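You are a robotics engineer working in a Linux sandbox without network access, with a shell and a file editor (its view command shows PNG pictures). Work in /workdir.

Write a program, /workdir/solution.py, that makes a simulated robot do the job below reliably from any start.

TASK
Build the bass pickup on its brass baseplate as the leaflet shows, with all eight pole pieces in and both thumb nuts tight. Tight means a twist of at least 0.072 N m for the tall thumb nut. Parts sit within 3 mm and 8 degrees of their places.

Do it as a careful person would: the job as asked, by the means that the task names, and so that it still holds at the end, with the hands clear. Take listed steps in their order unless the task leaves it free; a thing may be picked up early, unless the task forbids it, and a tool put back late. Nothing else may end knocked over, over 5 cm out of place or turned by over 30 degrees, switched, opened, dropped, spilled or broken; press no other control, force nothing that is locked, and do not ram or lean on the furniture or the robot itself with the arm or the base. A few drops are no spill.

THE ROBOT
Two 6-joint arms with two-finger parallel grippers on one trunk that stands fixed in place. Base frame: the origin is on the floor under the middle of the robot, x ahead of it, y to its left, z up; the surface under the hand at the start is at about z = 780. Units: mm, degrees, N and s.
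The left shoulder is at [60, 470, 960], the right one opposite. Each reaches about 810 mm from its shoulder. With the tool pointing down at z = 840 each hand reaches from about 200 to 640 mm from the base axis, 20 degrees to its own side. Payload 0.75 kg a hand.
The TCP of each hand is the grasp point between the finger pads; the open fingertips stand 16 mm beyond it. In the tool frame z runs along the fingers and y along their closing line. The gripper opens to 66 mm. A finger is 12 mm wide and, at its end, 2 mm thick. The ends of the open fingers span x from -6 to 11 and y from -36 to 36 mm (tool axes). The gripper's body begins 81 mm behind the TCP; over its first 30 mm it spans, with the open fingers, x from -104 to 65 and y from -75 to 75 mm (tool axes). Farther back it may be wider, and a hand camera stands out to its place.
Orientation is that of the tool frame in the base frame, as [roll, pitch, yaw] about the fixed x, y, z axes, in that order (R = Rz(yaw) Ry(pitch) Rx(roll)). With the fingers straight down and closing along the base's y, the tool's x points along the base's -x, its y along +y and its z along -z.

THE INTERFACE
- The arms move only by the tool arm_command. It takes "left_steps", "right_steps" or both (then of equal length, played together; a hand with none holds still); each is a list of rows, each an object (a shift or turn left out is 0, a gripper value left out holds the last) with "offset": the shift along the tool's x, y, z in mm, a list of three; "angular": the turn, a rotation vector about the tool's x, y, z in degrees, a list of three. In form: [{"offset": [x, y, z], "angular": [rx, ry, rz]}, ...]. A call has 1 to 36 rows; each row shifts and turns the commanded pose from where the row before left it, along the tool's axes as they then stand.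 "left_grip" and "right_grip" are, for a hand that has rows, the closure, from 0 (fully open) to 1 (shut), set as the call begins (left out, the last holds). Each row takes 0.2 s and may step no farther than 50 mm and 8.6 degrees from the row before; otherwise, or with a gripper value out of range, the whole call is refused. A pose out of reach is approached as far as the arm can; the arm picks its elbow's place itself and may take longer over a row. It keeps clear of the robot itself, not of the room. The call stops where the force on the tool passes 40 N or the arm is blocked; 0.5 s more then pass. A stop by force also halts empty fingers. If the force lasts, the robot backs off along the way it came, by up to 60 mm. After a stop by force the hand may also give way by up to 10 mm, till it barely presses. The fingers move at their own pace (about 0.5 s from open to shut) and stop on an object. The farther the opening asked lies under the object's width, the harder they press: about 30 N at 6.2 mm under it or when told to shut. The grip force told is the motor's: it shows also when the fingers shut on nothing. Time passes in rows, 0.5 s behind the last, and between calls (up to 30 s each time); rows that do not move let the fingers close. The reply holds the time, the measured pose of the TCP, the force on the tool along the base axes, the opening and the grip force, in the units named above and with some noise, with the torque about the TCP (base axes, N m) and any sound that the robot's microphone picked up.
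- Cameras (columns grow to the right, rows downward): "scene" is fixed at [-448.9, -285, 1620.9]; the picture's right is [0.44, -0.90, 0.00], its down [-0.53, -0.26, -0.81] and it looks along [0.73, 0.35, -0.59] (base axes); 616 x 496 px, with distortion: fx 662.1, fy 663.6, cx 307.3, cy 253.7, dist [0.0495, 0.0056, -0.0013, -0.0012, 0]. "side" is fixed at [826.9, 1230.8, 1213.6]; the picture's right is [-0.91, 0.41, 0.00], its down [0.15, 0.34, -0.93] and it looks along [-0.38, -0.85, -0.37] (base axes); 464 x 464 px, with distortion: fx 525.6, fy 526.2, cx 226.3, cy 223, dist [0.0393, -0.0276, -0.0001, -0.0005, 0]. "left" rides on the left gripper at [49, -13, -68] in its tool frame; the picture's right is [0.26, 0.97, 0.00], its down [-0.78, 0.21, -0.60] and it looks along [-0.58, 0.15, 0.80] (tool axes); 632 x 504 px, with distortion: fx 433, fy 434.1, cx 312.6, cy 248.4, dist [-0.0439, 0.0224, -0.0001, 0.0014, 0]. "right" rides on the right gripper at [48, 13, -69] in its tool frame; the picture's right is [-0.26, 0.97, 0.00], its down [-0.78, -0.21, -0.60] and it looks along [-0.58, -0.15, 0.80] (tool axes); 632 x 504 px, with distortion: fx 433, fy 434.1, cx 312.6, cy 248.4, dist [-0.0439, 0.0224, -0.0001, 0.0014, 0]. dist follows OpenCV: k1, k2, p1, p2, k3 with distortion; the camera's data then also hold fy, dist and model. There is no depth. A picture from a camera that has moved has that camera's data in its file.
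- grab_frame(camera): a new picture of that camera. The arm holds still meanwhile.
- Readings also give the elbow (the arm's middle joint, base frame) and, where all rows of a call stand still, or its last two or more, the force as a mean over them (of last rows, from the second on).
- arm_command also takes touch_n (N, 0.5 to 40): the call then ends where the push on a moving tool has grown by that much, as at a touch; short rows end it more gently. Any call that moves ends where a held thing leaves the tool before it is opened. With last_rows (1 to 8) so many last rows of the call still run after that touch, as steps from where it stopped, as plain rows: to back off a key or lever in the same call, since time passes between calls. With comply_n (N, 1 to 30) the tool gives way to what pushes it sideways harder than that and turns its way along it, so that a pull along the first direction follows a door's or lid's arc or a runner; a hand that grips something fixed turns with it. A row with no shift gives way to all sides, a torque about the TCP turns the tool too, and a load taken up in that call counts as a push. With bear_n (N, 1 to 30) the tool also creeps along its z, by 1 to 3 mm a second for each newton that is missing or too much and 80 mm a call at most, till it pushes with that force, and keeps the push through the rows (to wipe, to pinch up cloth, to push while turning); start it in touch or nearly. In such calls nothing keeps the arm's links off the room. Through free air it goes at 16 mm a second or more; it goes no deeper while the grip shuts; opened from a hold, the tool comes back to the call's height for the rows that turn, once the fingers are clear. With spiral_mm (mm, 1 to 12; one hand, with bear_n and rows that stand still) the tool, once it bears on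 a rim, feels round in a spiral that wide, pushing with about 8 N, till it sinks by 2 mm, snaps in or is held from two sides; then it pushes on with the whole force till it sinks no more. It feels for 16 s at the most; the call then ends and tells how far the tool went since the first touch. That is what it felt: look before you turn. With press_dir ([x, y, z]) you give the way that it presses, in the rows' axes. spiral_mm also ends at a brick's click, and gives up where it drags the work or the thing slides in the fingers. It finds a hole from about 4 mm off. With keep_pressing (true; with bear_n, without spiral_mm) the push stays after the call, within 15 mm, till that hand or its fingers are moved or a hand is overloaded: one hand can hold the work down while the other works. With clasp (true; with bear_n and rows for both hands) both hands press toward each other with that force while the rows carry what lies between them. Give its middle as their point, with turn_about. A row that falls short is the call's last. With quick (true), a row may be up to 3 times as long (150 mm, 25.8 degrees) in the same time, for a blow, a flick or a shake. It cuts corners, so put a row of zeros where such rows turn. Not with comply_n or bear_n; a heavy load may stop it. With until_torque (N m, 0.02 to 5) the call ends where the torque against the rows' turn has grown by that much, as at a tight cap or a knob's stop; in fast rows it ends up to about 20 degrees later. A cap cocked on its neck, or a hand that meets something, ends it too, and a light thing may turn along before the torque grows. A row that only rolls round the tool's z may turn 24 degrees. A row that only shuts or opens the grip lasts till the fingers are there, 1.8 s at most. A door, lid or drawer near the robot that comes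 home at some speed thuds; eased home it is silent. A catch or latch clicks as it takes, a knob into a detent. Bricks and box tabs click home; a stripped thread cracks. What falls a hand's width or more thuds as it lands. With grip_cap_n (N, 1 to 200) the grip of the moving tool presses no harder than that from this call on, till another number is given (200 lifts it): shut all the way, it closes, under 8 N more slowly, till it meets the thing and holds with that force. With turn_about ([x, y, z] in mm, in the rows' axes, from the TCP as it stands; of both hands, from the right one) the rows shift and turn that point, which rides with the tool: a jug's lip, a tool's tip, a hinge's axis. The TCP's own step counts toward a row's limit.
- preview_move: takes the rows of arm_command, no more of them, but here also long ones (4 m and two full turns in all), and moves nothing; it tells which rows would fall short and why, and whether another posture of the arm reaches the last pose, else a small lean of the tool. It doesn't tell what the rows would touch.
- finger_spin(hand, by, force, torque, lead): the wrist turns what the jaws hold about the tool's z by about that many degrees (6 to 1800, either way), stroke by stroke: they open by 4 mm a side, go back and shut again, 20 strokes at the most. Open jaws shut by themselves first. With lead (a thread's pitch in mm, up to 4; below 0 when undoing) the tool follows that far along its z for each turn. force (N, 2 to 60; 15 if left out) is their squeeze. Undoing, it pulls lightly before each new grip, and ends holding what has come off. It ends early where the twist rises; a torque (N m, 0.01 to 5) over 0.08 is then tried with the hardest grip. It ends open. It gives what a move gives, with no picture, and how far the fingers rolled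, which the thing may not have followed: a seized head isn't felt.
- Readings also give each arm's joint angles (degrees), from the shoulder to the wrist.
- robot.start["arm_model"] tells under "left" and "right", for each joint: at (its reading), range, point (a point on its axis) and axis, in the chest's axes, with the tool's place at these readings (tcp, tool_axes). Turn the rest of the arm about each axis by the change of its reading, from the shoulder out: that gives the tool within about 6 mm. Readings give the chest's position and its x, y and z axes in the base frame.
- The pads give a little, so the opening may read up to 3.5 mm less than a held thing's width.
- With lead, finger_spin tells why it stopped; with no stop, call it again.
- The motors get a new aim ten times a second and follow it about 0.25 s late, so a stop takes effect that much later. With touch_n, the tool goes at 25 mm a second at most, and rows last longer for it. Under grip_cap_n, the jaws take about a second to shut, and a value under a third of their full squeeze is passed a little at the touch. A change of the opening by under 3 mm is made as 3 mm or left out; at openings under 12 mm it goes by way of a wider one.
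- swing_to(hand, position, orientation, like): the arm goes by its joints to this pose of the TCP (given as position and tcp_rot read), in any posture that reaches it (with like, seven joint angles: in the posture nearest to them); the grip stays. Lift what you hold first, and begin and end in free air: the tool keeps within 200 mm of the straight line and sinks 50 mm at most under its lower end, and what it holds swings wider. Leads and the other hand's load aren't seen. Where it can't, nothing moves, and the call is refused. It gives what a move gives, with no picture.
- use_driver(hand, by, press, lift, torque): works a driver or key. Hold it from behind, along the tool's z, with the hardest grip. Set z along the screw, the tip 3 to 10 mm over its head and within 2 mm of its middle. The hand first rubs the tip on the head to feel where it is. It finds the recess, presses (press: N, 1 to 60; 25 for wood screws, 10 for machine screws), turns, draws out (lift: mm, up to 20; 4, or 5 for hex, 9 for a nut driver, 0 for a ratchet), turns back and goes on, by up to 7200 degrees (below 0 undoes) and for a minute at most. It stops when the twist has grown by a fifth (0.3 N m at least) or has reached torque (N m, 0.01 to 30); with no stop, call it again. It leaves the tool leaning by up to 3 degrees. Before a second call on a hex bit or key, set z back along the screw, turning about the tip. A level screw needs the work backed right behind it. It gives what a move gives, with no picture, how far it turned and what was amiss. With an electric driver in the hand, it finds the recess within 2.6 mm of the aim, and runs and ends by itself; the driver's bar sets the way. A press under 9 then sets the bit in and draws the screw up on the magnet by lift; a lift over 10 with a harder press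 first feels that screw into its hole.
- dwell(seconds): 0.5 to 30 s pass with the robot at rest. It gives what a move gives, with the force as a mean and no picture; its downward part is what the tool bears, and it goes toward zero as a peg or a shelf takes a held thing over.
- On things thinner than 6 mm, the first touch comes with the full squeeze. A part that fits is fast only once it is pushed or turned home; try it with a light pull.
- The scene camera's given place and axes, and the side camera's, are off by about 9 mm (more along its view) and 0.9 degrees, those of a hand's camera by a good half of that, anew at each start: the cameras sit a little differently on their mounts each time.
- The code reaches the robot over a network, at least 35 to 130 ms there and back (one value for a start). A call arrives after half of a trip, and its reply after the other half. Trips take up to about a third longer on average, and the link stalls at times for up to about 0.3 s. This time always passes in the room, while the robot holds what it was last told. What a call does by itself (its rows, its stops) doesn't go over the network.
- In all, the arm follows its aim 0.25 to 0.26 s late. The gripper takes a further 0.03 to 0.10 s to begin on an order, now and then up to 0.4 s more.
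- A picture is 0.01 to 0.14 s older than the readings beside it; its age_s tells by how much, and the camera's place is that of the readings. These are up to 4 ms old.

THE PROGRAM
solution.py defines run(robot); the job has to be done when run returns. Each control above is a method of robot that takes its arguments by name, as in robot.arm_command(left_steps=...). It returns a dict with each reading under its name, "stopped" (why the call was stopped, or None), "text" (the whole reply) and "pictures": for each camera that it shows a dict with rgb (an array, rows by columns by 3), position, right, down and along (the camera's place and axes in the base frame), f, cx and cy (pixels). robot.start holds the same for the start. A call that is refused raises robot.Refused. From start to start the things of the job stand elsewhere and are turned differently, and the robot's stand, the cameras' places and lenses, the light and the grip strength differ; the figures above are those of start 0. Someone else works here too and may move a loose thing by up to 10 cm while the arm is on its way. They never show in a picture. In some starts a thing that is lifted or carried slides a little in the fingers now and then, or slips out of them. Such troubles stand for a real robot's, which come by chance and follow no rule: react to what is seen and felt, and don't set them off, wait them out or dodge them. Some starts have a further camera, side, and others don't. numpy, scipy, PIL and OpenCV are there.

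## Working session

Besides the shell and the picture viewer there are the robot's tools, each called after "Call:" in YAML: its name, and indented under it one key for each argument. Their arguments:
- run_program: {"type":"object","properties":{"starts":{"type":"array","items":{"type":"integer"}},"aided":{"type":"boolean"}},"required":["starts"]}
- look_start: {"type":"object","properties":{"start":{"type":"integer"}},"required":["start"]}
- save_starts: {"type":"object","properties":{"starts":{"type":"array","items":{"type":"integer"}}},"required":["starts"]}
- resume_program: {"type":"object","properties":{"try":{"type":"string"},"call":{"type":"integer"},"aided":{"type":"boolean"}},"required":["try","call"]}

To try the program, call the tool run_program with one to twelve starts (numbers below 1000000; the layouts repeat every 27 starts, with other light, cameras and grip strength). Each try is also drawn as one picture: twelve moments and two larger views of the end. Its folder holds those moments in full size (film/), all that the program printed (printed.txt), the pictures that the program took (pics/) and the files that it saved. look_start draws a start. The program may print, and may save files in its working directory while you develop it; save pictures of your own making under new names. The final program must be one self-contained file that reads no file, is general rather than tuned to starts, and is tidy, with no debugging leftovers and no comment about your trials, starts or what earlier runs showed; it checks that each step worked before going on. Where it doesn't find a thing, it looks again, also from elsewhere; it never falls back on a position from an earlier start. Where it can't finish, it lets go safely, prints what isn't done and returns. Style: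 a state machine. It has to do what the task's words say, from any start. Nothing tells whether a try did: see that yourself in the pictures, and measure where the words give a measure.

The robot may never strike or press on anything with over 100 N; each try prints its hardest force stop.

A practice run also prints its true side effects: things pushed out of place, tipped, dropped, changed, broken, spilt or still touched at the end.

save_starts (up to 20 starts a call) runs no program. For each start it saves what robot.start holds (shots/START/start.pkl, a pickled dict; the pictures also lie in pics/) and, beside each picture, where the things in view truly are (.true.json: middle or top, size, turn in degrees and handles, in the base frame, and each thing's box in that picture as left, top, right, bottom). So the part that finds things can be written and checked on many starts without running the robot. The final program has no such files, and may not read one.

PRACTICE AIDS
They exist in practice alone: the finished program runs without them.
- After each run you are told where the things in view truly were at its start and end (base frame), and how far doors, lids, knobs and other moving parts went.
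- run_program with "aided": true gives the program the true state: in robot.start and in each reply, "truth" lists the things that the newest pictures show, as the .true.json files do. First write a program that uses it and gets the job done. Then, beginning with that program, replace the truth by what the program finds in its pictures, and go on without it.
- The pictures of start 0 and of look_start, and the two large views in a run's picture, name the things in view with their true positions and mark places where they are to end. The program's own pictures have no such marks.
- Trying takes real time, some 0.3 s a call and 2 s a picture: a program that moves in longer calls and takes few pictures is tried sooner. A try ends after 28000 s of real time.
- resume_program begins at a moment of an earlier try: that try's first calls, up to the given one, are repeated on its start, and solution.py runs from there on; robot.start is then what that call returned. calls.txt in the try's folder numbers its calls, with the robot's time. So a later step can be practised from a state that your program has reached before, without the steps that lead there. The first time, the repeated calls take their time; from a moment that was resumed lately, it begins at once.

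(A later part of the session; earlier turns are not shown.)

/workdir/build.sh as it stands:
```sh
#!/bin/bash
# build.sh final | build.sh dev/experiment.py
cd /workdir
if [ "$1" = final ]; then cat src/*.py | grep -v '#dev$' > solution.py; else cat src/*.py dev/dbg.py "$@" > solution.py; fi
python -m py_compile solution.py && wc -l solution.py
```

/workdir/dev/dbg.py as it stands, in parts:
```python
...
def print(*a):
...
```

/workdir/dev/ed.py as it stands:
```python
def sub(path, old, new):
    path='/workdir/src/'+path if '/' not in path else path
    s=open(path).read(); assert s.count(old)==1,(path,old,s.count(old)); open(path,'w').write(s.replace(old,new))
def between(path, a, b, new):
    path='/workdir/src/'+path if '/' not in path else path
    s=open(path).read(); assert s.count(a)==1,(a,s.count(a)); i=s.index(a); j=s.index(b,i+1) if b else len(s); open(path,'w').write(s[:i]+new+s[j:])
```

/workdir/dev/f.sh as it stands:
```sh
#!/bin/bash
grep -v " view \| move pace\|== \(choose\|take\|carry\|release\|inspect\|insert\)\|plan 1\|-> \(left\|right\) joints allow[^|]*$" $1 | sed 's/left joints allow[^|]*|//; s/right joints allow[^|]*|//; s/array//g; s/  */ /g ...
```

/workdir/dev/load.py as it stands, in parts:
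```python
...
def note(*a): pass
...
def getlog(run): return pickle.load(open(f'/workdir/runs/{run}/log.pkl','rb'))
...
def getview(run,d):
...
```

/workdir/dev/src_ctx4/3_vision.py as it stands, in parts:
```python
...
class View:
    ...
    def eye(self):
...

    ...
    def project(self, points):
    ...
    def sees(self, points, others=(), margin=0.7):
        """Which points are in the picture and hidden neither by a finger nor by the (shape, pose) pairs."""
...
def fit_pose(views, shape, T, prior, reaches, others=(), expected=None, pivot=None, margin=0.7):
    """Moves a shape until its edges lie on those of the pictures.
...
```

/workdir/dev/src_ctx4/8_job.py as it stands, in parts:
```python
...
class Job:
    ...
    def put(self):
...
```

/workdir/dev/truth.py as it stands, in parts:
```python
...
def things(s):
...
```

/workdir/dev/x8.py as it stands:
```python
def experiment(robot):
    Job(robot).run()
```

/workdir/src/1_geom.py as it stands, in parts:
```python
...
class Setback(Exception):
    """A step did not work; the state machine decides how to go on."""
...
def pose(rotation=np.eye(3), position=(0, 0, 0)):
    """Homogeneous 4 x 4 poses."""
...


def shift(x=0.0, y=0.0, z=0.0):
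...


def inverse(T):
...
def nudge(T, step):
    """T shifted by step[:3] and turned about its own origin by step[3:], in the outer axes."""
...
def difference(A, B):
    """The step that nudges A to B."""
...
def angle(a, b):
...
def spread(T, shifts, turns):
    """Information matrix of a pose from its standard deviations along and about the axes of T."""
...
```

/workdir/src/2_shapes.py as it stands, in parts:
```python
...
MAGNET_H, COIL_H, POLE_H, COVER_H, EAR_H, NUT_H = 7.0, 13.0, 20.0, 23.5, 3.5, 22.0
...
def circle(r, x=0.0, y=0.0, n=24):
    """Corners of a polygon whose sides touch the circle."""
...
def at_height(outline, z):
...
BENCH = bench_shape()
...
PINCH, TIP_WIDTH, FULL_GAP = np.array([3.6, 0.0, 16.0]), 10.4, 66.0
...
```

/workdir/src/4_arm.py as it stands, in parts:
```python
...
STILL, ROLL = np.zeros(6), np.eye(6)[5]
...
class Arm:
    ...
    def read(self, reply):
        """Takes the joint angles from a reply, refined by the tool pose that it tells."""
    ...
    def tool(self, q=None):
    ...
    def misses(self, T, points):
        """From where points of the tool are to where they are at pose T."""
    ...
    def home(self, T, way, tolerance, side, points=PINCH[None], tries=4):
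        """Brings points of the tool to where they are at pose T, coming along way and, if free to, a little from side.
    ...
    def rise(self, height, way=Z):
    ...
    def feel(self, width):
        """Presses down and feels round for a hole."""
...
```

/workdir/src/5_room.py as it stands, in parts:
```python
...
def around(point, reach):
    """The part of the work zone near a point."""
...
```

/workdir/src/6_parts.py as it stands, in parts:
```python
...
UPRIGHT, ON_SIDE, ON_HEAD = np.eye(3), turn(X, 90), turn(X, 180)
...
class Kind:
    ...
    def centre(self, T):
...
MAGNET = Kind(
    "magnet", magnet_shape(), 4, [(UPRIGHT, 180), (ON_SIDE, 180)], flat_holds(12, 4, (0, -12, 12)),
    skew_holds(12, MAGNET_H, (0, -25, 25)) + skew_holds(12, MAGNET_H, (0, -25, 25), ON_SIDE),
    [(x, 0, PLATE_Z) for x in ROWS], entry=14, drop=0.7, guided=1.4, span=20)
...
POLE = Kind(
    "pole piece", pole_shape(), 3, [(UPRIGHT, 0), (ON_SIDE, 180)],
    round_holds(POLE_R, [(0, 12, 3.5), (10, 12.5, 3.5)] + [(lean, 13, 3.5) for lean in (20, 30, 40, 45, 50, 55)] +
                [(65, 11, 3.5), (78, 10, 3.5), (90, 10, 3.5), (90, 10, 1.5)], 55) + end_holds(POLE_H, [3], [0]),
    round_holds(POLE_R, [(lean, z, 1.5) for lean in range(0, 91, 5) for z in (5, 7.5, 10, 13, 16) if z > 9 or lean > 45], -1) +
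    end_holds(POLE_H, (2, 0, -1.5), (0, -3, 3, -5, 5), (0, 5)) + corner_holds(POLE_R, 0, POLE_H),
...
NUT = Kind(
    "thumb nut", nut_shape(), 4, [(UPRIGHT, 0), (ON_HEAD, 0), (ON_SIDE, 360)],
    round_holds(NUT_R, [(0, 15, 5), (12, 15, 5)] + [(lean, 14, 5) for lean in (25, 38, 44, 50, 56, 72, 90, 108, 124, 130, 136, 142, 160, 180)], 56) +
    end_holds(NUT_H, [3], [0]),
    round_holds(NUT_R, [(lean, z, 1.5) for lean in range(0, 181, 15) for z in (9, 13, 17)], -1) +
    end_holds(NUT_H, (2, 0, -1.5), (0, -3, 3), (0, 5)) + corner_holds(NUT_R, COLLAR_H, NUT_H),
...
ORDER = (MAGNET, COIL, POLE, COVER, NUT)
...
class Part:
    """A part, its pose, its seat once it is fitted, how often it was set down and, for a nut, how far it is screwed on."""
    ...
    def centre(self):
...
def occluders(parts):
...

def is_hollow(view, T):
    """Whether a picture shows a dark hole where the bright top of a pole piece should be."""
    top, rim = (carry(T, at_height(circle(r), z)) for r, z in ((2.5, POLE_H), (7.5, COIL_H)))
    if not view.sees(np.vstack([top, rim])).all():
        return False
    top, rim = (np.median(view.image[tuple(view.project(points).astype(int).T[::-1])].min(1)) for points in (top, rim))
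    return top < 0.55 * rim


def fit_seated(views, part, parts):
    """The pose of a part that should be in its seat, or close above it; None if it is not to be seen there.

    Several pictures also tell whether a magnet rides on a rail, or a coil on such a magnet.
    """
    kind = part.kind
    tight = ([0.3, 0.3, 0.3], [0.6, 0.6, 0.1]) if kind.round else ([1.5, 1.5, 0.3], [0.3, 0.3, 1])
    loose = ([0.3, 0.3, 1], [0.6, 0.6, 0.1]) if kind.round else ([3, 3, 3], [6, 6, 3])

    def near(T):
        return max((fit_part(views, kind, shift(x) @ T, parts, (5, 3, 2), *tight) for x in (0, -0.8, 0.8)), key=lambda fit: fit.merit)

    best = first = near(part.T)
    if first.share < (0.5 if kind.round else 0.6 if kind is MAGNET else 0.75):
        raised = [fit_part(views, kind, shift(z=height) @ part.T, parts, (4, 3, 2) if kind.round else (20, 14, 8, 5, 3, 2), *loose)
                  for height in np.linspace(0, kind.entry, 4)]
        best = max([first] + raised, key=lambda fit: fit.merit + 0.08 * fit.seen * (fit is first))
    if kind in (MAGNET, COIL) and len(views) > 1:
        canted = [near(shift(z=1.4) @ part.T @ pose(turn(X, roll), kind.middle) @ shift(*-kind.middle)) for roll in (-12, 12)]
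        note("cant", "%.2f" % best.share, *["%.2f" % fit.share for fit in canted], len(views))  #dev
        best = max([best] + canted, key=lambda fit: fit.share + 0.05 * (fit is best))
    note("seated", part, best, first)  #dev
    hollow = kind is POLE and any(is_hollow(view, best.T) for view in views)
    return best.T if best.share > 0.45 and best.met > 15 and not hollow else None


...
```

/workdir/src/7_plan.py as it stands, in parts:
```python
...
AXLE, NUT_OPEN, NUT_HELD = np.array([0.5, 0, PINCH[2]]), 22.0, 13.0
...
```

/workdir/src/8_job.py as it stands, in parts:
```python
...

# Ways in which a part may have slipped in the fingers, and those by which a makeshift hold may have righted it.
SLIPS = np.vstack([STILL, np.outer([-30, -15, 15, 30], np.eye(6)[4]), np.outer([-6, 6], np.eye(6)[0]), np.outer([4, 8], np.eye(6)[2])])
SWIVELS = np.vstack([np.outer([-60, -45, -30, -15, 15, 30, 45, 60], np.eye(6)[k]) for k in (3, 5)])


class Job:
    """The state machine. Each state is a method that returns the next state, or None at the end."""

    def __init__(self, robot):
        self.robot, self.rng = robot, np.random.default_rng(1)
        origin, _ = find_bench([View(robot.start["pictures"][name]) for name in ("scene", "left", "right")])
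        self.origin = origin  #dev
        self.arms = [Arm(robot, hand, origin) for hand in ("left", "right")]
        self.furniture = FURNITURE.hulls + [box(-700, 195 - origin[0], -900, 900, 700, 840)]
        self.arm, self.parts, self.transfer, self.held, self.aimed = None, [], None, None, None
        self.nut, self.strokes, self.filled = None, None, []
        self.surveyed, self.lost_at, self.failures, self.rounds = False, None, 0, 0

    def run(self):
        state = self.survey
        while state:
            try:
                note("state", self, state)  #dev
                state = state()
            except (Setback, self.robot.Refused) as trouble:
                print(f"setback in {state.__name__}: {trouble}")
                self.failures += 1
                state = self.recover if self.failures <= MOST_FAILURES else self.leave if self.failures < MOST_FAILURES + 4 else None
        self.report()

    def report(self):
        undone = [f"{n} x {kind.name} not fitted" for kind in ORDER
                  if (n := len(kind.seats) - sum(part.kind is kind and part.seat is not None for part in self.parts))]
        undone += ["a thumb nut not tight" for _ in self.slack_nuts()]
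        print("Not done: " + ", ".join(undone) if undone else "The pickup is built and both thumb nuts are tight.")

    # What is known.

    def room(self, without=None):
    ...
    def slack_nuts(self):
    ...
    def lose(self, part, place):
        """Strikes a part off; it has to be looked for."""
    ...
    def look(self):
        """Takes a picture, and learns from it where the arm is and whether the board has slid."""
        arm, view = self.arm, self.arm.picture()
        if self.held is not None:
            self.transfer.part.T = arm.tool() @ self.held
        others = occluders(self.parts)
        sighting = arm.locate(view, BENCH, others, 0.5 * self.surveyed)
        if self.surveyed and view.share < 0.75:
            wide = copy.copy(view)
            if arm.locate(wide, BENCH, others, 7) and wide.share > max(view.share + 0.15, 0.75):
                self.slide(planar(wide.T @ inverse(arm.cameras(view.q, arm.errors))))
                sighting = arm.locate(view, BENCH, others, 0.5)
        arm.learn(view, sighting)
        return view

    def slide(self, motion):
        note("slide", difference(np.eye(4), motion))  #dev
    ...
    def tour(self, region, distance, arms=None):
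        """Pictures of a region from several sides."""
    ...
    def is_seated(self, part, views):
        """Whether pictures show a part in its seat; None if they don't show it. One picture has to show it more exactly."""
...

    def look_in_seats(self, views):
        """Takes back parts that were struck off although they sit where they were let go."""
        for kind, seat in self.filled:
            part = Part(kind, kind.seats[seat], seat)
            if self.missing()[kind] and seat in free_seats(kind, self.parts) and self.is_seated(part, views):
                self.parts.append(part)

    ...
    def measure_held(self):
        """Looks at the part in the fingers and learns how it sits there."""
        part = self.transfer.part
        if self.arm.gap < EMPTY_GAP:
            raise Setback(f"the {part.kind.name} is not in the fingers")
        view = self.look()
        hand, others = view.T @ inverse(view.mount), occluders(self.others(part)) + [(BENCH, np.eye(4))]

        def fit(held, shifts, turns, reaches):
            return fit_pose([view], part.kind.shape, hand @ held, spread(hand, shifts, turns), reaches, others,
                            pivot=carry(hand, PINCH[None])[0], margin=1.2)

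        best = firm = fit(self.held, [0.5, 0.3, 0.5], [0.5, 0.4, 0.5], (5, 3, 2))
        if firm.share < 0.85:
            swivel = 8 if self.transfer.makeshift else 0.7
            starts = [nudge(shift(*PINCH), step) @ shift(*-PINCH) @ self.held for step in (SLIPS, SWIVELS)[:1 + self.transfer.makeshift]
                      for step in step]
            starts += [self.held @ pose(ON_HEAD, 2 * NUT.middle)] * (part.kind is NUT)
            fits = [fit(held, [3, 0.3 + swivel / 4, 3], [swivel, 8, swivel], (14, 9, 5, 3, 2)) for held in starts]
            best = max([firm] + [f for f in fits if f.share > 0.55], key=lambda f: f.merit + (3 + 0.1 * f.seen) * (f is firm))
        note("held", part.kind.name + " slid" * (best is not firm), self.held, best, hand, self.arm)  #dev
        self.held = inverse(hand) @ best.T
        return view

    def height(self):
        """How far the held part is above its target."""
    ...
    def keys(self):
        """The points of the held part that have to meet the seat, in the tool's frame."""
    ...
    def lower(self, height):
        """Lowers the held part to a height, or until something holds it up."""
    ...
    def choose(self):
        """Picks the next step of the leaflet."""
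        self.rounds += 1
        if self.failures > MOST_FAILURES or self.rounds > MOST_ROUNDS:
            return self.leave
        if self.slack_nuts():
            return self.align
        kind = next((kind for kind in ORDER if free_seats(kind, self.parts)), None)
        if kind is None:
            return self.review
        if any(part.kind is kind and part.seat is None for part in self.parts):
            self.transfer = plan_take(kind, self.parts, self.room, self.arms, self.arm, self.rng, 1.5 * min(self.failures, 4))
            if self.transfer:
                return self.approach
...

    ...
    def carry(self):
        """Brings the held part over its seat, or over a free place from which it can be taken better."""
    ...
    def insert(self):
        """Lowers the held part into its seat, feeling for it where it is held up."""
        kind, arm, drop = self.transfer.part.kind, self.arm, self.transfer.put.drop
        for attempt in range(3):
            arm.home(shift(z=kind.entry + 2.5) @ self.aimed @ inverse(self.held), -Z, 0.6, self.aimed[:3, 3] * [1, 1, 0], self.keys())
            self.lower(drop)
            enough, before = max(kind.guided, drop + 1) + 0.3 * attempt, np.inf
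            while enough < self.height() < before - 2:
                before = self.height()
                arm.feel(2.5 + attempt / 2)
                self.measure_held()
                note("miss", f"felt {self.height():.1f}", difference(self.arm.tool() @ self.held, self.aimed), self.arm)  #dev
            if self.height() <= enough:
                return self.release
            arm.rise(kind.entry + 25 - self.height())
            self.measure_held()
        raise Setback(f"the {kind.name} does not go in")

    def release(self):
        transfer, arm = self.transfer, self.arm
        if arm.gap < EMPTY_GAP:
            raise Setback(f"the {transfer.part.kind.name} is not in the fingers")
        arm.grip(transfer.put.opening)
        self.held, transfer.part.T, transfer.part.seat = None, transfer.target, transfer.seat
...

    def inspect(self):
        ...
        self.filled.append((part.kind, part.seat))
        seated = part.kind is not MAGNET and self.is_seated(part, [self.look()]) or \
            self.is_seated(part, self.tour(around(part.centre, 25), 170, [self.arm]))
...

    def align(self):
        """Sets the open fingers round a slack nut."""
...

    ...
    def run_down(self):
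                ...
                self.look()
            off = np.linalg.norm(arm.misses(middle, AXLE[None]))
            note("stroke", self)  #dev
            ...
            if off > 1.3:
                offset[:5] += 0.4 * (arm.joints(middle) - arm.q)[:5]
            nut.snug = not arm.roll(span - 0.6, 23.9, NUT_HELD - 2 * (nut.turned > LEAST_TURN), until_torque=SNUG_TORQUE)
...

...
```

```bash
cd /workdir; dev/f.sh runs/018_start6/log.txt 170 | grep -v "route" | awk -F'[][]' '$2>=100 && $2<=215' | grep -v " take \["
```

```text
[106] 241s held magnet [-1.02 0.22 0.52 -0.5 -0.43 -0.15] 0.85/66 F[ 1.1 0. -5.1] gap 10.8 g 28.0
[106] 241s put seat 1 [ 11.5 0. 795. ] up [0. 0. 1.] lean 24 open 23.8 drop 0.0
[108] 248s held magnet slid [ 0.73 -0.29 -1.43 -1.55 2.78 -0.77] 0.97/64 F[-10. 10.9 -0.4] gap 10.8 g 28.0
[112] 253s home [-0.62 -0.36 -0.87] [ 0.09 -0.09 0.13] lead [-0.22 -0.18 0. ] off 0.76
[116] 258s home [ 0.8 -0.02 -0.28] [-0.43 -0.06 -0.05] lead [-0.22 -0.18 0. ] off 0.82
[120] 262s home [ 0.55 -1.38 1.85] [-0. -0.19 0.18] lead [-0.22 -0.18 0. ] off 1.51
[124] 267s home [ 1.06 -1.36 2.66] [-0.23 -0.14 -0.25] lead [-0.22 -0.18 0. ] off 1.78
[125] 268s down 10.2 [ -0.65 -0.16 -10.21 0.06 0.21 -0.33] F[ 0.7 -0.5 2.2] gap 10.8 g 28.1
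[126] 269s down 5.2 [-0.21 0.38 -5.22 0.03 0.17 -0.26] F[-4.2 5.9 1.6] gap 10.8 g 28.3
[127] 270s down 3.3 [ 0.24 0.28 -3.35 0.01 0.09 -0.08] F[ 2.3 -2.4 3.7] gap 10.8 g 27.7
[128] 270s down 3.1 [ 0.08 0.86 -3.11 0.2 0.21 0.03] F[ 3.1 -2.6 4.6] gap 10.8 g 27.8
[130] 289s  {'bear_n': 6, 'spiral_mm': 2.5, 'press_dir': [-0.372, 0.042, 0.927]} -> the left tool went since the first touch: [0.6, 2.7, -0.7]
[131] 289s held magnet [ 0.16 0.13 -0.56 0.61 0.17 0.3 ] 0.85/61 F[ 14.4 -18.3 5.3] gap 10.8 g 28.0
[131] 289s felt 1.5 [-0.29 -1.14 -1.52 1.82 1.39 0.76] F[ 14.4 -18.3 5.3] gap 10.8 g 28.0
[133] 291s held magnet [ 0.11 -0.2 0.06 -0.45 -0.04 -0.95] 1.00/63 F[ 0.8 -1.1 -5.8] gap 10.8 g 28.7
[138] 296s home [ 0.61 -1.03 1.79] [-0.03 -0.3 0.07] lead [-0.22 -0.18 0. ] off 1.21
[142] 301s home [2.12 0.77 0.33] [-0.23 -0.32 0.27] lead [-0.22 -0.18 0. ] off 2.35
[146] 305s home [ 0.07 -0.06 -0.65] [ 0.13 0.06 -0.01] lead [-0.22 -0.18 0. ] off 0.09
[147] 306s down 11.7 [ 0.57 -0.36 -11.65 0.1 0.03 -0. ] F[-0.1 1.8 3. ] gap 10.8 g 27.5
[148] 307s down 6.1 [ 0.71 0.03 -6.08 0.12 -0.07 0.03] F[-5.6 8.2 4.1] gap 10.8 g 27.5
[149] 308s down 6.1 [-0.37 0.98 -6.06 0.4 0.17 -0.03] F[0.7 0.1 9.3] gap 10.8 g 28.3
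[151] 326s  {'bear_n': 6, 'spiral_mm': 3.0, 'press_dir': [-0.372, 0.044, 0.927]} -> the left tool went since the first touch: [3.5, 1.1, -2.4]
[152] 326s held magnet [ 0.12 0.14 -0.88 0.06 0.23 0.35] 0.94/63 F[ 0.2 0.3 10.2] gap 11.0 g 27.6
[152] 326s felt 4.1 [-3.06 -0.34 -4.12 1.37 0.62 1.17] F[ 0.2 0.3 10.2] gap 11.0 g 27.6
[153] 343s  {'bear_n': 6, 'spiral_mm': 3.0, 'press_dir': [-0.384, 0.049, 0.922]} -> the left tool went since the first touch: [-2.9, 0.4, -0.1]
[154] 343s held magnet [ 0.33 -0.19 -0.66 -0.24 0.11 -0.36] 1.00/62 F[-5.3 4.1 5.3] gap 11.0 g 28.0
[154] 343s felt 5.2 [-0.32 -0.34 -5.23 2.79 0.67 1.21] F[-5.3 4.1 5.3] gap 11.0 g 28.0
[156] 345s held magnet [ 0.32 -0.02 -0.37 -0.4 0.14 0.04] 1.00/62 F[ 0.9 -1.2 -5.5] gap 11.0 g 28.2
[161] 350s home [ 0.56 -0.35 -0.89] [ 0.04 -0.26 -0.01] lead [-0.22 -0.18 0. ] off 0.66
[165] 355s home [-0.33 -0.25 -0.62] [0.01 0.18 0.02] lead [-0.22 -0.18 0. ] off 0.42
[166] 356s down 11.4 [ -0.04 0.14 -11.37 -0. 0.27 0.1 ] F[-0.2 0.7 2.7] gap 11.0 g 28.2
[167] 356s down 6.8 [-0.18 0.97 -6.78 0.16 0.38 0.05] F[ 1. -1.1 4. ] gap 11.0 g 28.6
[168] 357s down 6.6 [-0.64 1.57 -6.56 0.54 0.41 0. ] F[ 6.6 -6.3 11.4] gap 11.0 g 27.7
[170] 374s  {'bear_n': 6, 'spiral_mm': 3.5, 'press_dir': [-0.367, 0.058, 0.929]} -> the left tool went since the first touch: [0.7, -0.4, -3.2] | stopped in row 2 (left h
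[171] 374s held magnet [ 0.72 -0.17 -0.91 0.06 0.27 -0.02] 0.98/62 F[ 9.7 -10.6 4.4] gap 11.0 g 27.9
[171] 374s felt 4.1 [-1.16 2.51 -4.11 0.62 -0.31 0.16] F[ 9.7 -10.6 4.4] gap 11.0 g 27.9
[172] 392s  {'bear_n': 6, 'spiral_mm': 3.5, 'press_dir': [-0.364, 0.044, 0.93]} -> the left tool went since the first touch: [-1.6, 3.6, -0.1]
[173] 392s held magnet [-0.24 0.13 0.25 -0.6 -0.12 0.43] 1.00/63 F[-10.1 8.1 10.3] gap 11.0 g 28.5
[173] 392s felt 4.6 [-0.25 -0.58 -4.65 2.84 0.64 -0.65] F[-10.1 8.1 10.3] gap 11.0 g 28.5
[175] 394s held magnet [-0.28 0.04 0.22 -0.2 -0.19 0.02] 1.00/63 F[ 1.3 -2.3 -6.3] gap 11.0 g 27.7
[175] 394s PRINT setback in insert: the magnet does not go in
[175] 394s == recover
[177] 396s held magnet [ 0.08 -0.04 -0.1 0.02 0.04 -0.08] 1.00/63 F[ 3.3 -4.6 -5.5] gap 11.0 g 27.8
[177] 396s put seat None [-65. 15. 792.] up [0. 0. 1.] lean 21 open 24.0 drop 0.0
[180] 399s held magnet [-0.23 0.06 0.2 0.01 -0.21 -0.18] 1.00/63 F[ 8.6 -12.8 -3.2] gap 11.0 g 27.5
[180] 399s == set_down
[184] 404s home [-0.11 -0.62 0.01] [-0.09 -0.22 0.07] lead [-0.22 -0.05 0. ] off 0.63
[185] 405s down 2.3 [ 0.02 -0.42 -2.35 -0.09 -0.19 0.17] F[-0.1 1.1 5. ] gap 11.0 g 27.8
[186] 406s down 2.2 [-0.11 0.09 -2.22 0.05 -0.08 0.3 ] F[0. 0.4 6. ] gap 11.0 g 27.8
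[187] 406s down 2.3 [-0.13 0.19 -2.28 0.09 -0.07 0.28] F[-1.7 3.9 8. ] gap 11.0 g 28.0
[191] 410s seen magnet [-65. 15. 795.5] [ 0.14 -0.91 -0.04] 0 deg 0.90/70
[191] 410s == approach magnet [-64.86 14.09 795.46] right seat 1 lean 8 open 12.0/24.0 cpu 79
[194] 423s seen magnet [-64.86 14.09 795.46] [ 0. 0.39 -0.03] 0 deg 0.70/120
[198] 428s home [0.78 0.42 0.73] [ 0.34 -0.21 -0.18] lead [ 0.16 -0.11 0.01] off 0.84
[205] 434s held magnet [ 0.06 -0.18 -0.41 -0.27 0.07 0.15] 0.98/47 F[ 1.4 1.7 -5.7] gap 11.0 g 28.1
[205] 434s put seat 1 [ 11.5 0. 795. ] up [0. 0. 1.] lean 8 open 19.0 drop 0.0
[207] 440s held magnet [-0.05 -0.03 0.34 -0.05 0.04 -0.24] 1.00/48 F[10.4 10.3 -1.6] gap 11.0 g 28.0
[211] 445s home [0.32 0.78 0.01] [ 0.06 -0.29 -0.07] lead [-0.18 0.15 0. ] off 0.85
[215] 450s home [-0.07 0.13 -0.2 ] [-0.02 0.14 0.08] lead [-0.18 0.15 0. ] off 0.16
```

```bash
cd /workdir; cat > /tmp/e3.py <<'EOF'
exec(open('dev/ed.py').read())
between('8_job.py', '# Ways in which a part may have slipped', '\nclass Job', '')
between('8_job.py', '''        hand, others = view.T @ inverse(view.mount), occluders(self.others(part))''', '        return view\n\n    def height', '''        self.held = fit_held(view, part.kind, self.held, self.others(part), self.transfer.makeshift)
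''')
between('6_parts.py', 'def is_hollow(view, T):', 'def fit_seated', '''# Ways in which a part may have slipped in the fingers, and those by which a makeshift hold may have righted it.
SLIPS = np.vstack([STILL, np.outer([-30, -15, 15, 30], np.eye(6)[4]), np.outer([-6, -3, 3, 6], np.eye(6)[0]), np.outer([-3, 4, 8], np.eye(6)[2])])
SWIVELS = np.vstack([np.outer([-60, -45, -30, -15, 15, 30, 45, 60], np.eye(6)[k]) for k in (3, 5)])


def fit_held(view, kind, held, parts, makeshift):
    """How a part sits in the fingers, given how it sat before. A picture tells little about a pole piece's tilt."""
    hand, others = view.T @ inverse(view.mount), occluders(parts) + [(BENCH, np.eye(4))]
    swivel, pitch, reluctance = 8 if makeshift else 0.7, *((PP, PR) if kind is POLE else (8, 0))

    def fit(start, shifts, turns, reaches):
        return fit_pose([view], kind.shape, hand @ start, spread(hand, shifts, turns), reaches, others, pivot=carry(hand, PINCH[None])[0], margin=1.2)

    def worth(fit):
        return fit.merit + (3 + 0.1 * fit.seen) * (fit is firm) - reluctance * angle(fit.T[:3, 2], firm.T[:3, 2])

    best = firm = fit(held, [0.5, 0.3, 0.5], [0.5, 0.4, 0.5], (5, 3, 2))
    if firm.share < 0.85:
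        starts = [nudge(shift(*PINCH), step) @ shift(*-PINCH) @ held for step in (np.vstack([SLIPS, SWIVELS]) if makeshift else SLIPS)]
        starts += [held @ pose(ON_HEAD, 2 * NUT.middle)] * (kind is NUT)
        fits = [fit(start, [3, 0.3 + swivel / 4, 3], [swivel, pitch, swivel], (14, 9, 5, 3, 2)) for start in starts]
        best = max([firm] + [f for f in fits if f.share > 0.55], key=worth)
    note("held", kind.name + " slid" * (best is not firm), held, best, hand, view.arm)  #dev
    return inverse(hand) @ best.T


def shows_top(views, T):
    """Whether the steepest picture shows the flat, evenly bright top of a pole piece, not a dark hole or a rounded side."""
    top, rim = (carry(T, at_height(ring, z)) for ring, z in ((np.vstack([circle(1.2), circle(2.4)]), POLE_H), (circle(7.5), COIL_H)))
    view = min((view for view in views if view.sees(np.vstack([top, rim])).all()), key=lambda v: angle(v.eye - top[0], Z), default=None)
    if view is None:
        return False
    top, rim = (view.image[tuple(view.project(points).round().astype(int).T[::-1])].min(1) for points in (top, rim))
    low, middle, high = np.percentile(top, [12, 50, 88])
    return middle > 0.55 * np.median(rim) and high - low < 0.25 * middle


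''')
sub('6_parts.py', '''    hollow = kind is POLE and any(is_hollow(view, best.T) for view in views)
    return best.T if best.share > 0.45 and best.met > 15 and not hollow else None
''', '''    return best.T if best.share > 0.45 and best.met > 15 and (kind is not POLE or shows_top(views, best.T)) else None
''')
EOF
python /tmp/e3.py; cat > dev/h7.py <<'EOF'
exec(open('dev/load.py').read())
KIND={k.name:k for k in ORDER}
cases=[]
for run in sorted(d for d in os.listdir('runs') if d[:3] in ('014','015','016','018')):
    if not os.path.exists(f'runs/{run}/log.pkl'): continue
    s=int(run.split('start')[1]); O,_=things(s); L=getlog(run)
    V={e[1]:e[2] for e in L if e[0]=='view'}; TR={e[1]:e[2] for e in L if e[0]=='truth'}; last=0
    for e in L:
        if e[0]=='parts': parts=[Part(KIND[n],T,seat) for n,T,seat in e[2] if seat is not None]; last=0
        if e[0]!='held' or 'pole' not in e[2]: continue
        last+=1
        _,c,name,before,after=e; v=V[c]; hand=v['T']@inverse(v['mount']); T=hand@before
        cand=[t for t in TR.get(c,[]) if 'pole' in t['name']]
        if not cand or last>2: continue
        t=min(cand,key=lambda t:np.linalg.norm(np.array(t['centre'])-O-POLE.centre(T))); tilt=angle(T[:3,2],Z)
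        if min(abs(tilt-t['tilt']),abs(180-tilt-t['tilt']))<3 and abs(POLE.centre(T)[2]-t['centre'][2])<1.6:
            cases.append((run,c,v,before,parts,angle(before[:3,2],Z)))
hard=[c for c in cases if 20<c[5]<160]; easy=[c for c in cases if not 20<c[5]<160][::8]
print(len(cases),len(hard),len(easy))
part=int(sys.argv[1]); cfg=eval(sys.argv[2])
slips={'none':np.zeros(6),'z+3':[0,0,3,0,0,0],'x3':[2.5,0,2,0,0,0],'r20':[0,0,0,0,20,0]}
views={id(c):getview(c[0],c[2]) for c in hard+easy}
for PP,PR in cfg:
  out=[]
  for nm,sl in slips.items():
    for grp,cs in (('H',hard if nm=='none' else hard[::3]),('E',easy if nm=='none' else easy[::2])):
        E=[]
        for c in cs:
            v=views[id(c)]; v.arm=None; true=c[3]
            h=fit_held(v,POLE,nudge(shift(*PINCH),-np.array(sl,float))@shift(*-PINCH)@true,c[4],False)
            E.append([np.linalg.norm(POLE.centre(h)-POLE.centre(true)),angle(h[:3,2],true[:3,2])])
        E=np.array(E); out.append('%s%s bad %d/%d'%(nm,grp,((E[:,0]>2.2)|(E[:,1]>7)).sum(),len(E)))
  print(PP,PR,*out,sep=' | ',flush=True)
EOF
export OPENBLAS_NUM_THREADS=1; (timeout 500 python -u dev/h7.py 0 "[(8,0),(2,0.4)]" > /tmp/a.txt 2>&1 & timeout 500 python -u dev/h7.py 1 "[(1,0.4),(2,0.25)]" > /tmp/b.txt 2>&1; wait); cat /tmp/a.txt /tmp/b.txt
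```

```text
233 91 18
8 | 0 | noneH bad 3/91 | noneE bad 0/18 | z+3H bad 6/31 | z+3E bad 5/9 | x3H bad 3/31 | x3E bad 2/9 | r20H bad 4/31 | r20E bad 3/9
2 | 0.4 | noneH bad 1/91 | noneE bad 0/18 | z+3H bad 8/31 | z+3E bad 4/9 | x3H bad 2/31 | x3E bad 0/9 | r20H bad 18/31 | r20E bad 7/9
233 91 18
1 | 0.4 | noneH bad 2/91 | noneE bad 0/18 | z+3H bad 7/31 | z+3E bad 4/9 | x3H bad 1/31 | x3E bad 0/9 | r20H bad 20/31 | r20E bad 9/9
2 | 0.25 | noneH bad 1/91 | noneE bad 0/18 | z+3H bad 8/31 | z+3E bad 4/9 | x3H bad 2/31 | x3E bad 0/9 | r20H bad 13/31 | r20E bad 5/9
```

```bash
cd /workdir; cat > /tmp/e4.py <<'EOF'
exec(open('dev/ed.py').read())
sub('6_parts.py', "    swivel, pitch, reluctance = 8 if makeshift else 0.7, *((PP, PR) if kind is POLE else (8, 0))\n",
 "    swivel, (pitch, reluctance) = 8 if makeshift else 0.7, (2, 0.3) if kind is POLE else (8, 0)\n")
sub('8_job.py', '''        self.surveyed, self.lost_at, self.failures, self.rounds = False, None, 0, 0
''', '''        self.surveyed, self.obstructed, self.lost_at, self.failures, self.rounds = False, False, None, 0, 0
''')
sub('8_job.py', '''        if self.slack_nuts():
            return self.align
''', '''        if self.obstructed:
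            return self.audit
        if self.slack_nuts():
            return self.align
''')
between('8_job.py', '''        kind, arm, drop = self.transfer.part.kind, self.arm, self.transfer.put.drop
        for attempt in range(3):''', '    def release(self):', '''        kind, arm, drop = self.transfer.part.kind, self.arm, self.transfer.put.drop
        self.obstructed = True
        for attempt in range(3):
            arm.home(shift(z=kind.entry + 2.5) @ self.aimed @ inverse(self.held), -Z, 0.6, self.aimed[:3, 3] * [1, 1, 0], self.keys())
            self.lower(drop)
            if self.height() > kind.entry + 3:
                break
            enough, before = max(kind.guided, drop + 1) + 0.3 * attempt, np.inf
            while enough < self.height() < before - 2:
                before = self.height()
                arm.feel(2.5 + attempt / 2)
                self.measure_held()
                note("miss", f"felt {self.height():.1f}", difference(self.arm.tool() @ self.held, self.aimed), self.arm)  #dev
            if self.height() <= enough:
                self.obstructed = False
                return self.release
            arm.rise(kind.entry + 25 - self.height())
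            self.measure_held()
        raise Setback(f"the {kind.name} does not go in")

''')
between('8_job.py', '''        seated = part.kind is not MAGNET and self.is_seated(part, [self.look()]) or''', '    def align(self):', '''        if part.kind is MAGNET or not self.is_seated(part, [self.look()]):
            state = self.verify([part], self.tour(around(part.centre, 25), 170, [self.arm]))
            if state is not None:
                return state
        self.failures = 0
        return self.choose

    def audit(self):
        """After a part would not go in, checks those that were fitted last."""
        self.obstructed, fitted = False, [part for part in self.parts if part.seat is not None]
        uppermost = max((part.kind for part in fitted), key=ORDER.index, default=NUT)
        if uppermost is NUT:
            return self.choose
        return self.verify([part for part in fitted if part.kind is uppermost], self.tour(around(np.zeros(2), 45), 180)) or self.choose

''')
sub('8_job.py', '''    def look_in_seats(self, views):''', '''    def verify(self, parts, views):
        """Gives the state to go on with if pictures show that one of these parts is not in its seat, else None."""
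        for part in parts:
            seated = self.is_seated(part, views)
            if seated is None:
                return self.lose(part, part.centre)
            if not seated:
                print(f"the {part.kind.name} does not sit right")
                part.seat, self.failures = None, self.failures + 1
                return self.choose
        return None

    def look_in_seats(self, views):''')
between('8_job.py', '''            off = np.linalg.norm(arm.misses(middle, AXLE[None]))''', '''                offset[:5] += 0.4''', '''            off = arm.misses(middle, AXLE[None])[0]
            note("stroke", self)  #dev
            if np.linalg.norm(off / [3.5, 3.5, 5.5]) > 1:
                self.failures += 0.25 if stroke else 1
                return self.let_go
            if np.linalg.norm(off) > 1.3:
''')
EOF
python /tmp/e4.py; sed -n '/def inspect/,/def tighten/p' src/8_job.py; sed -n 1,22p src/8_job.py; for r in 018_start2 018_start6 018_start26 018_start3; do grep -h "tight [TF]" runs/$r/log.txt; done
```

```text
    def inspect(self):
        """Checks where the part has ended up."""
        part = self.transfer.part
        if part.seat is None:
            part.moves += 1
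            self.failures += part.moves > 3
            if not part.kind.round:
                part.T = pose(aligning(part.T[:3, 2], Z) @ part.T[:3, :3], np.r_[part.T[:2, 3], BOARD_Z])
            T = self.find_again(part)
            if T is None:
                return self.lose(part, part.centre)
            part.T = T
            return self.choose
        self.filled.append((part.kind, part.seat))
        if part.kind is MAGNET or not self.is_seated(part, [self.look()]):
            state = self.verify([part], self.tour(around(part.centre, 25), 170, [self.arm]))
            if state is not None:
                return state
        self.failures = 0
        return self.choose

    def audit(self):
        """After a part would not go in, checks those that were fitted last."""
        self.obstructed, fitted = False, [part for part in self.parts if part.seat is not None]
        uppermost = max((part.kind for part in fitted), key=ORDER.index, default=NUT)
        if uppermost is NUT:
            return self.choose
        return self.verify([part for part in fitted if part.kind is uppermost], self.tour(around(np.zeros(2), 45), 180)) or self.choose

    def align(self):
        """Sets the open fingers round a slack nut."""
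        self.nut = self.slack_nuts()[0]
        self.strokes = plan_strokes(self.nut, self.room(self.nut), self.arms, self.arm)
        if self.strokes is None:
            raise Setback("no arm can get at the thumb nut")
        arm, middle, span = self.strokes
        note("strokes", arm.hand, span, "lean %.0f" % angle(middle[:3, 2], -Z), carry(middle, PINCH[None])[0])  #dev
        self.travel(arm, arm.joints(shift(z=HOVER) @ middle), gap=NUT_OPEN)
        self.look()
        arm.home(shift(z=14) @ middle, -Z, 0.8, middle[:3, 3] * Y, tries=3)
        for height in (9, 5, 2, 0):
            arm.advance(shift(z=height) @ middle, -Z)
        return self.tighten if self.nut.snug else self.run_down

    def rolled(self):
        """How far the hand is into its stroke, in degrees."""
        arm, middle, span = self.strokes
        return span / 2 + difference(np.eye(4), inverse(middle) @ arm.tool())[5]

    def run_down(self):
        """Runs the nut down its stud in strokes of the wrist, until the twist rises."""
        (arm, middle, span), nut, offset = self.strokes, self.nut, np.zeros(6)
        for stroke in range(int(3600 / span)):
            goal = np.r_[arm.joints(middle)[:5], backward(arm.aim)[5]]
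            arm.roll(-self.rolled(), 23.9, NUT_OPEN, [forward(goal - lag(goal, STILL) + offset)])
            if stroke % 6 == 5:
                self.look()
            off = arm.misses(middle, AXLE[None])[0]
            note("stroke", self)  #dev
            if np.linalg.norm(off / [3.5, 3.5, 5.5]) > 1:
                self.failures += 0.25 if stroke else 1
                return self.let_go
            if np.linalg.norm(off) > 1.3:
                offset[:5] += 0.4 * (arm.joints(middle) - arm.q)[:5]
            nut.snug = not arm.roll(span - 0.6, 23.9, NUT_HELD - 2 * (nut.turned > LEAST_TURN), until_torque=SNUG_TORQUE)
            nut.turned += self.rolled()
            if nut.snug:
                nut.T = shift(z=-THREAD) @ NUT.seats[nut.seat]
                return self.let_go
        print("the thumb nut turns without getting tight")
        nut.snug = True
        return self.let_go

    def tighten(self):


# ---------------------------------------------------------------- the job

STAND_OFF, EMPTY_GAP, MOST_FAILURES, MOST_ROUNDS = 16.0, 3.0, 12, 80

# A nut needs at least so many degrees to come down. The torques read for tight allow for the wrist's own friction.
LEAST_TURN, SNUG_TORQUE, TIGHT_TORQUE, AMPLE_TORQUE = 1900, 0.1, 0.11, 0.165


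class Job:
    """The state machine. Each state is a method that returns the next state, or None at the end."""

    def __init__(self, robot):
        self.robot, self.rng = robot, np.random.default_rng(1)
        origin, _ = find_bench([View(robot.start["pictures"][name]) for name in ("scene", "left", "right")])
        self.origin = origin  #dev
        self.arms = [Arm(robot, hand, origin) for hand in ("left", "right")]
        self.furniture = FURNITURE.hulls + [box(-700, 195 - origin[0], -900, 900, 700, 840)]
        self.arm, self.parts, self.transfer, self.held, self.aimed = None, [], None, None, None
        self.nut, self.strokes, self.filled = None, None, []
        self.surveyed, self.obstructed, self.lost_at, self.failures, self.rounds = False, False, None, 0, 0
[644] 908s tight True 2390 0.168
[774] 1097s tight True 2323 0.233
[757] 1187s tight True 2201 0.170
[906] 1412s tight True 2199 0.208
[663] 932s tight True 2438 0.171
[880] 1232s tight True 2191 0.204
[860] 1254s tight True 2319 0.177
```

```bash
cd /workdir; for d in runs/013_* runs/018_*; do echo $d $(stat -c %y $d/film.png | cut -c12-19) $(tail -1 $d/printed.txt); done
```

```text
runs/013_start1 00:00:00 calls 185 t 952 cpu 41 wall 2691
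runs/013_start11 00:00:00 calls 476 t 868 cpu 39 wall 2537
runs/013_start12 00:00:00 calls 482 t 681 cpu 58 wall 2107
runs/013_start13 00:00:00 calls 453 t 1048 cpu 47 wall 3296
runs/013_start14 00:00:00 calls 193 t 461 cpu 30 wall 1414
runs/013_start15 00:00:00 calls 198 t 368 cpu 31 wall 1041
runs/013_start16 00:00:00 calls 240 t 393 cpu 37 wall 1197
runs/013_start18 00:00:00 calls 98 t 152 cpu 27 wall 421
runs/013_start3 00:00:00 calls 239 t 495 cpu 32 wall 1603
runs/013_start4 00:00:00 calls 210 t 536 cpu 37 wall 1554
runs/013_start5 00:00:00 calls 398 t 624 cpu 50 wall 2080
runs/013_start7 00:00:00 calls 202 t 526 cpu 42 wall 1601
runs/018_start2 00:00:00 calls 783 t 1115 cpu 144 wall 3097
runs/018_start26 00:00:00 calls 892 t 1267 cpu 141 wall 3367
runs/018_start3 00:00:00 calls 1184 t 1700 cpu 178 wall 5166
runs/018_start6 00:00:00 calls 917 t 1445 cpu 167 wall 3975
```

```bash
cd /workdir; ./build.sh dev/x8.py; python -m pyflakes solution.py 2>/dev/null | head
```

```text
2240 solution.py
```

Call:
run_program:
  starts: [7,10,18,9]
  aided: true

```text
start 7: the program ran to its end; ended at 2855 s after 1589 calls; force stops 1, the hardest at 105 N; side effects: none; picture: runs/019_start7/film.png
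truly, at the start (base frame, mm): bar magnet middle [280.0, 315.0, 801.0], turned -90.0 degrees; pickup coil middle [465.0, 102.0, 798.0], turned -88.0 degrees; bar magnet middle [325.0, 315.0, 801.0], turned -90.0 degrees; pickup coil middle [287.0, 394.0, 798.0], turned -4.0 degrees; pole piece middle [331.0, 235.0, 802.0], turned -54.0 degrees; pole piece middle [239.0, -139.0, 790.0], turned 82.0 degrees; pole piece middle [480.0, -43.0, 790.0], turned -180.0 degrees; pole piece middle [235.0, 198.0, 790.0], turned 78.0 degrees; pole piece middle [468.0, 175.0, 802.0], turned 31.0 degrees; pole piece middle [258.0, 165.0, 802.0], turned 148.0 degrees; pole piece middle [467.0, 213.0, 802.0], turned 165.0 degrees; pole piece middle [281.0, 218.0, 802.0], turned -31.0 degrees; pickup cover middle [469.0, -130.0, 798.0], turned 40.0 degrees; tall thumb nut middle [308.0, 120.0, 800.0], turned 65.0 degrees; tall thumb nut middle [262.0, 52.0, 800.0], turned 4.0 degrees; pickup baseplate middle [380.0, 130.0, 800.0], turned -90.0 degrees
truly, at the end (base frame, mm): bar magnet middle [398.0, 127.0, 801.0], turned -92.0 degrees; pickup coil middle [375.0, 129.0, 809.0], turned -92.0 degrees; bar magnet middle [375.0, 128.0, 799.0], turned -92.0 degrees; pickup coil middle [398.0, 128.0, 811.0], turned -92.0 degrees; pole piece middle [396.0, 100.0, 814.0], turned -97.0 degrees; pole piece middle [374.0, 138.0, 813.0], turned 105.0 degrees; pole piece middle [375.0, 158.0, 813.0], turned 118.0 degrees; pole piece middle [397.0, 137.0, 814.0], turned 14.0 degrees; pole piece middle [398.0, 156.0, 814.0], turned 21.0 degrees; pole piece middle [373.0, 101.0, 813.0], turned 154.0 degrees; pole piece middle [374.0, 119.0, 813.0], turned 152.0 degrees; pole piece middle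 [397.0, 118.0, 814.0], turned -77.0 degrees; pickup cover middle [386.0, 129.0, 808.0], turned 87.0 degrees; tall thumb nut middle [370.0, 193.0, 807.0], turned -107.0 degrees; tall thumb nut middle [384.0, 64.0, 812.0], turned -147.0 degrees; pickup leaflet middle [359.0, 654.0, 913.0], turned -89.0 degrees
[83] setback in insert: the magnet does not go in
[209] setback in take: something is in the way of the left hand
[217] setback in take: something is in the way of the left hand
[225] setback in take: something is in the way of the left hand
[490] setback in take: the left arm was stopped: stopped in row 3 (left hand): the force on the tool passed its limit at 105 N (the readings are from after the stop); the commanded pose is now the measured one
[869] a thumb nut is not where it should be
[912] a thumb nut is not where it should be
[982] a thumb nut is not where it should be
[1029] a thumb nut is not where it should be
[1078] a thumb nut is not where it should be
[1125] a thumb nut is not where it should be
[1187] a thumb nut is not where it should be
[1234] a thumb nut is not where it should be
[1321] a thumb nut is not where it should be
[1410] a thumb nut is not where it should be
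[1457] a thumb nut is not where it should be
[1501] a thumb nut is not where it should be
[1575] a thumb nut is not where it should be
[1589] Not done: 1 x thumb nut not fitted
calls 1589 t 2855 cpu 495 wall 6161

start 10: the program ran to its end; ended at 3643 s after 2343 calls; force stops 0; side effects: none; picture: runs/019_start10/film.png
truly, at the start (base frame, mm): bar magnet middle [380.0, 265.0, 801.0], turned -90.0 degrees; pickup coil middle [554.0, 218.0, 798.0], turned -84.0 degrees; bar magnet middle [425.0, 265.0, 801.0], turned -90.0 degrees; pickup coil middle [375.0, 127.0, 798.0], turned 2.0 degrees; pole piece middle [575.0, -73.0, 790.0], turned -104.0 degrees; pole piece middle [582.0, 100.0, 790.0], turned 148.0 degrees; pole piece middle [442.0, -14.0, 802.0], turned 156.0 degrees; pole piece middle [581.0, -182.0, 790.0], turned -60.0 degrees; pole piece middle [562.0, 49.0, 802.0], turned -137.0 degrees; pole piece middle [336.0, -87.0, 790.0], turned -151.0 degrees; pole piece middle [470.0, 201.0, 802.0], turned 174.0 degrees; pole piece middle [343.0, -129.0, 790.0], turned 150.0 degrees; pickup cover middle [515.0, -186.0, 804.0], turned 80.0 degrees; tall thumb nut middle [489.0, 341.0, 800.0], turned -17.0 degrees; tall thumb nut middle [356.0, 55.0, 800.0], turned -31.0 degrees; pickup baseplate middle [480.0, 80.0, 800.0], turned -90.0 degrees
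truly, at the end (base frame, mm): bar magnet middle [491.0, 77.0, 801.0], turned -109.0 degrees; pickup coil middle [514.0, 70.0, 811.0], turned -109.0 degrees; bar magnet middle [513.0, 69.0, 801.0], turned -109.0 degrees; pickup coil middle [492.0, 77.0, 811.0], turned -109.0 degrees; pole piece middle [511.0, 61.0, 815.0], turned -154.0 degrees; pole piece middle [483.0, 51.0, 815.0], turned 146.0 degrees; pole piece middle [517.0, 79.0, 815.0], turned 147.0 degrees; pole piece middle [490.0, 69.0, 815.0], turned -4.0 degrees; pole piece middle [524.0, 97.0, 815.0], turned -154.0 degrees; pole piece middle [502.0, 105.0, 815.0], turned -155.0 degrees; pole piece middle [496.0, 87.0, 815.0], turned 131.0 degrees; pole piece middle [505.0, 43.0, 815.0], turned 116.0 degrees; pickup cover middle [503.0, 74.0, 810.0], turned 71.0 degrees; tall thumb nut middle [481.0, 13.0, 813.0], turned -36.0 degrees; tall thumb nut middle [479.0, 124.0, 800.0], turned 99.0 degrees; pickup leaflet middle [463.0, 606.0, 913.0], turned -93.0 degrees
[828] a thumb nut is not where it should be
[872] a thumb nut is not where it should be
[1006] the thumb nut turns without getting tight
[1117] the thumb nut turns without getting tight
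[1228] the thumb nut turns without getting tight
[1331] the thumb nut turns without getting tight
[1434] the thumb nut turns without getting tight
[1537] the thumb nut turns without getting tight
[1656] the thumb nut turns without getting tight
[1767] the thumb nut turns without getting tight
[1886] the thumb nut turns without getting tight
[1989] the thumb nut turns without getting tight
[2096] the thumb nut turns without getting tight
[2203] the thumb nut turns without getting tight
[2306] the thumb nut turns without getting tight
[2343] Not done: a thumb nut not tight
calls 2343 t 3643 cpu 215 wall 5370

start 18: the program ran to its end; ended at 1193 s after 782 calls; force stops 0; side effects: none; picture: runs/019_start18/film.png
truly, at the start (base frame, mm): bar magnet middle [330.0, 365.0, 801.0], turned -90.0 degrees; pickup coil middle [421.0, 321.0, 798.0], turned 78.0 degrees; bar magnet middle [375.0, 365.0, 801.0], turned -90.0 degrees; pickup coil middle [485.0, 365.0, 798.0], turned -90.0 degrees; pole piece middle [357.0, 135.0, 802.0], turned -77.0 degrees; pole piece middle [392.0, -101.0, 785.0], turned -180.0 degrees; pole piece middle [343.0, -103.0, 785.0], turned 6.0 degrees; pole piece middle [314.0, 139.0, 802.0], turned 144.0 degrees; pole piece middle [477.0, 211.0, 802.0], turned 1.0 degrees; pole piece middle [294.0, 101.0, 790.0], turned 36.0 degrees; pole piece middle [533.0, 68.0, 790.0], turned -96.0 degrees; pole piece middle [534.0, -48.0, 790.0], turned 144.0 degrees; pickup cover middle [470.0, -5.0, 804.0], turned -90.0 degrees; tall thumb nut middle [287.0, 193.0, 791.0], turned 168.0 degrees; tall thumb nut middle [482.0, 268.0, 801.0], turned -166.0 degrees; pickup work board middle [410.0, 180.0, 789.0], turned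 -90.0 degrees
truly, at the end (base frame, mm): pickup coil middle [441.0, 179.0, 808.0], turned 90.0 degrees; bar magnet middle [441.0, 179.0, 798.0], turned -90.0 degrees; pickup coil middle [418.0, 180.0, 808.0], turned -90.0 degrees; pole piece middle [418.0, 151.0, 812.0], turned -45.0 degrees; pole piece middle [418.0, 170.0, 812.0], turned -83.0 degrees; pole piece middle [441.0, 151.0, 812.0], turned 105.0 degrees; pole piece middle [441.0, 208.0, 812.0], turned 135.0 degrees; pole piece middle [418.0, 189.0, 812.0], turned 5.0 degrees; pole piece middle [418.0, 208.0, 812.0], turned 4.0 degrees; pole piece middle [441.0, 170.0, 812.0], turned -123.0 degrees; pole piece middle [441.0, 189.0, 812.0], turned 98.0 degrees; pickup cover middle [429.0, 180.0, 807.0], turned -90.0 degrees; tall thumb nut middle [429.0, 115.0, 810.0], turned 62.0 degrees; tall thumb nut middle [430.0, 243.0, 810.0], turned 63.0 degrees; pickup leaflet middle [380.0, 678.0, 913.0], turned -88.0 degrees; practice fretboard middle [325.0, -600.0, 790.0], turned -88.0 degrees
[782] The pickup is built and both thumb nuts are tight.
calls 782 t 1193 cpu 183 wall 2552

start 9: the program ran to its end; ended at 1458 s after 1027 calls; force stops 0; side effects: none; picture: runs/019_start9/film.png
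truly, at the start (base frame, mm): bar magnet middle [380.0, 165.0, 801.0], turned -90.0 degrees; pickup coil middle [480.0, 165.0, 798.0], turned -90.0 degrees; bar magnet middle [425.0, 165.0, 801.0], turned -90.0 degrees; pickup coil middle [535.0, 165.0, 798.0], turned -90.0 degrees; pole piece middle [337.0, -74.0, 785.0], turned 90.0 degrees; pole piece middle [567.0, -177.0, 802.0], turned 161.0 degrees; pole piece middle [390.0, -302.0, 785.0], turned 5.0 degrees; pole piece middle [352.0, -196.0, 802.0], turned 0.0 degrees; pole piece middle [403.0, 17.0, 802.0], turned -94.0 degrees; pole piece middle [559.0, -25.0, 802.0], turned -78.0 degrees; pole piece middle [377.0, -1.0, 802.0], turned 175.0 degrees; pole piece middle [547.0, -54.0, 802.0], turned 144.0 degrees; pickup cover middle [561.0, -301.0, 798.0], turned 15.0 degrees; tall thumb nut middle [579.0, 85.0, 788.0], turned -3.0 degrees; tall thumb nut middle [394.0, -126.0, 800.0], turned -62.0 degrees; pickup work board middle [460.0, -20.0, 789.0], turned -90.0 degrees
truly, at the end (base frame, mm): bar magnet middle [469.0, -19.0, 798.0], turned 89.0 degrees; pickup coil middle [469.0, -20.0, 808.0], turned 89.0 degrees; bar magnet middle [492.0, -19.0, 798.0], turned 90.0 degrees; pickup coil middle [492.0, -20.0, 808.0], turned -91.0 degrees; pole piece middle [492.0, 9.0, 812.0], turned -15.0 degrees; pole piece middle [469.0, -48.0, 812.0], turned 164.0 degrees; pole piece middle [492.0, -29.0, 812.0], turned -165.0 degrees; pole piece middle [469.0, 9.0, 812.0], turned 21.0 degrees; pole piece middle [469.0, -29.0, 812.0], turned -75.0 degrees; pole piece middle [469.0, -10.0, 812.0], turned -75.0 degrees; pole piece middle [492.0, -49.0, 812.0], turned 165.0 degrees; pole piece middle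 [492.0, -10.0, 812.0], turned 135.0 degrees; pickup cover middle [481.0, -21.0, 807.0], turned 89.0 degrees; tall thumb nut middle [480.0, -84.0, 810.0], turned 149.0 degrees; tall thumb nut middle [481.0, 44.0, 810.0], turned 6.0 degrees; pickup leaflet middle [475.0, 525.0, 913.0], turned -93.0 degrees
truly, parts that move: guitar blend knob turns from 0 (shut) to 300 (open) degrees: 300 at the start, 300 to 300 on the way, 300 at the end
[523] setback in insert: the cover does not go in
[1027] The pickup is built and both thumb nuts are tight.
calls 1027 t 1458 cpu 161 wall 3020
```

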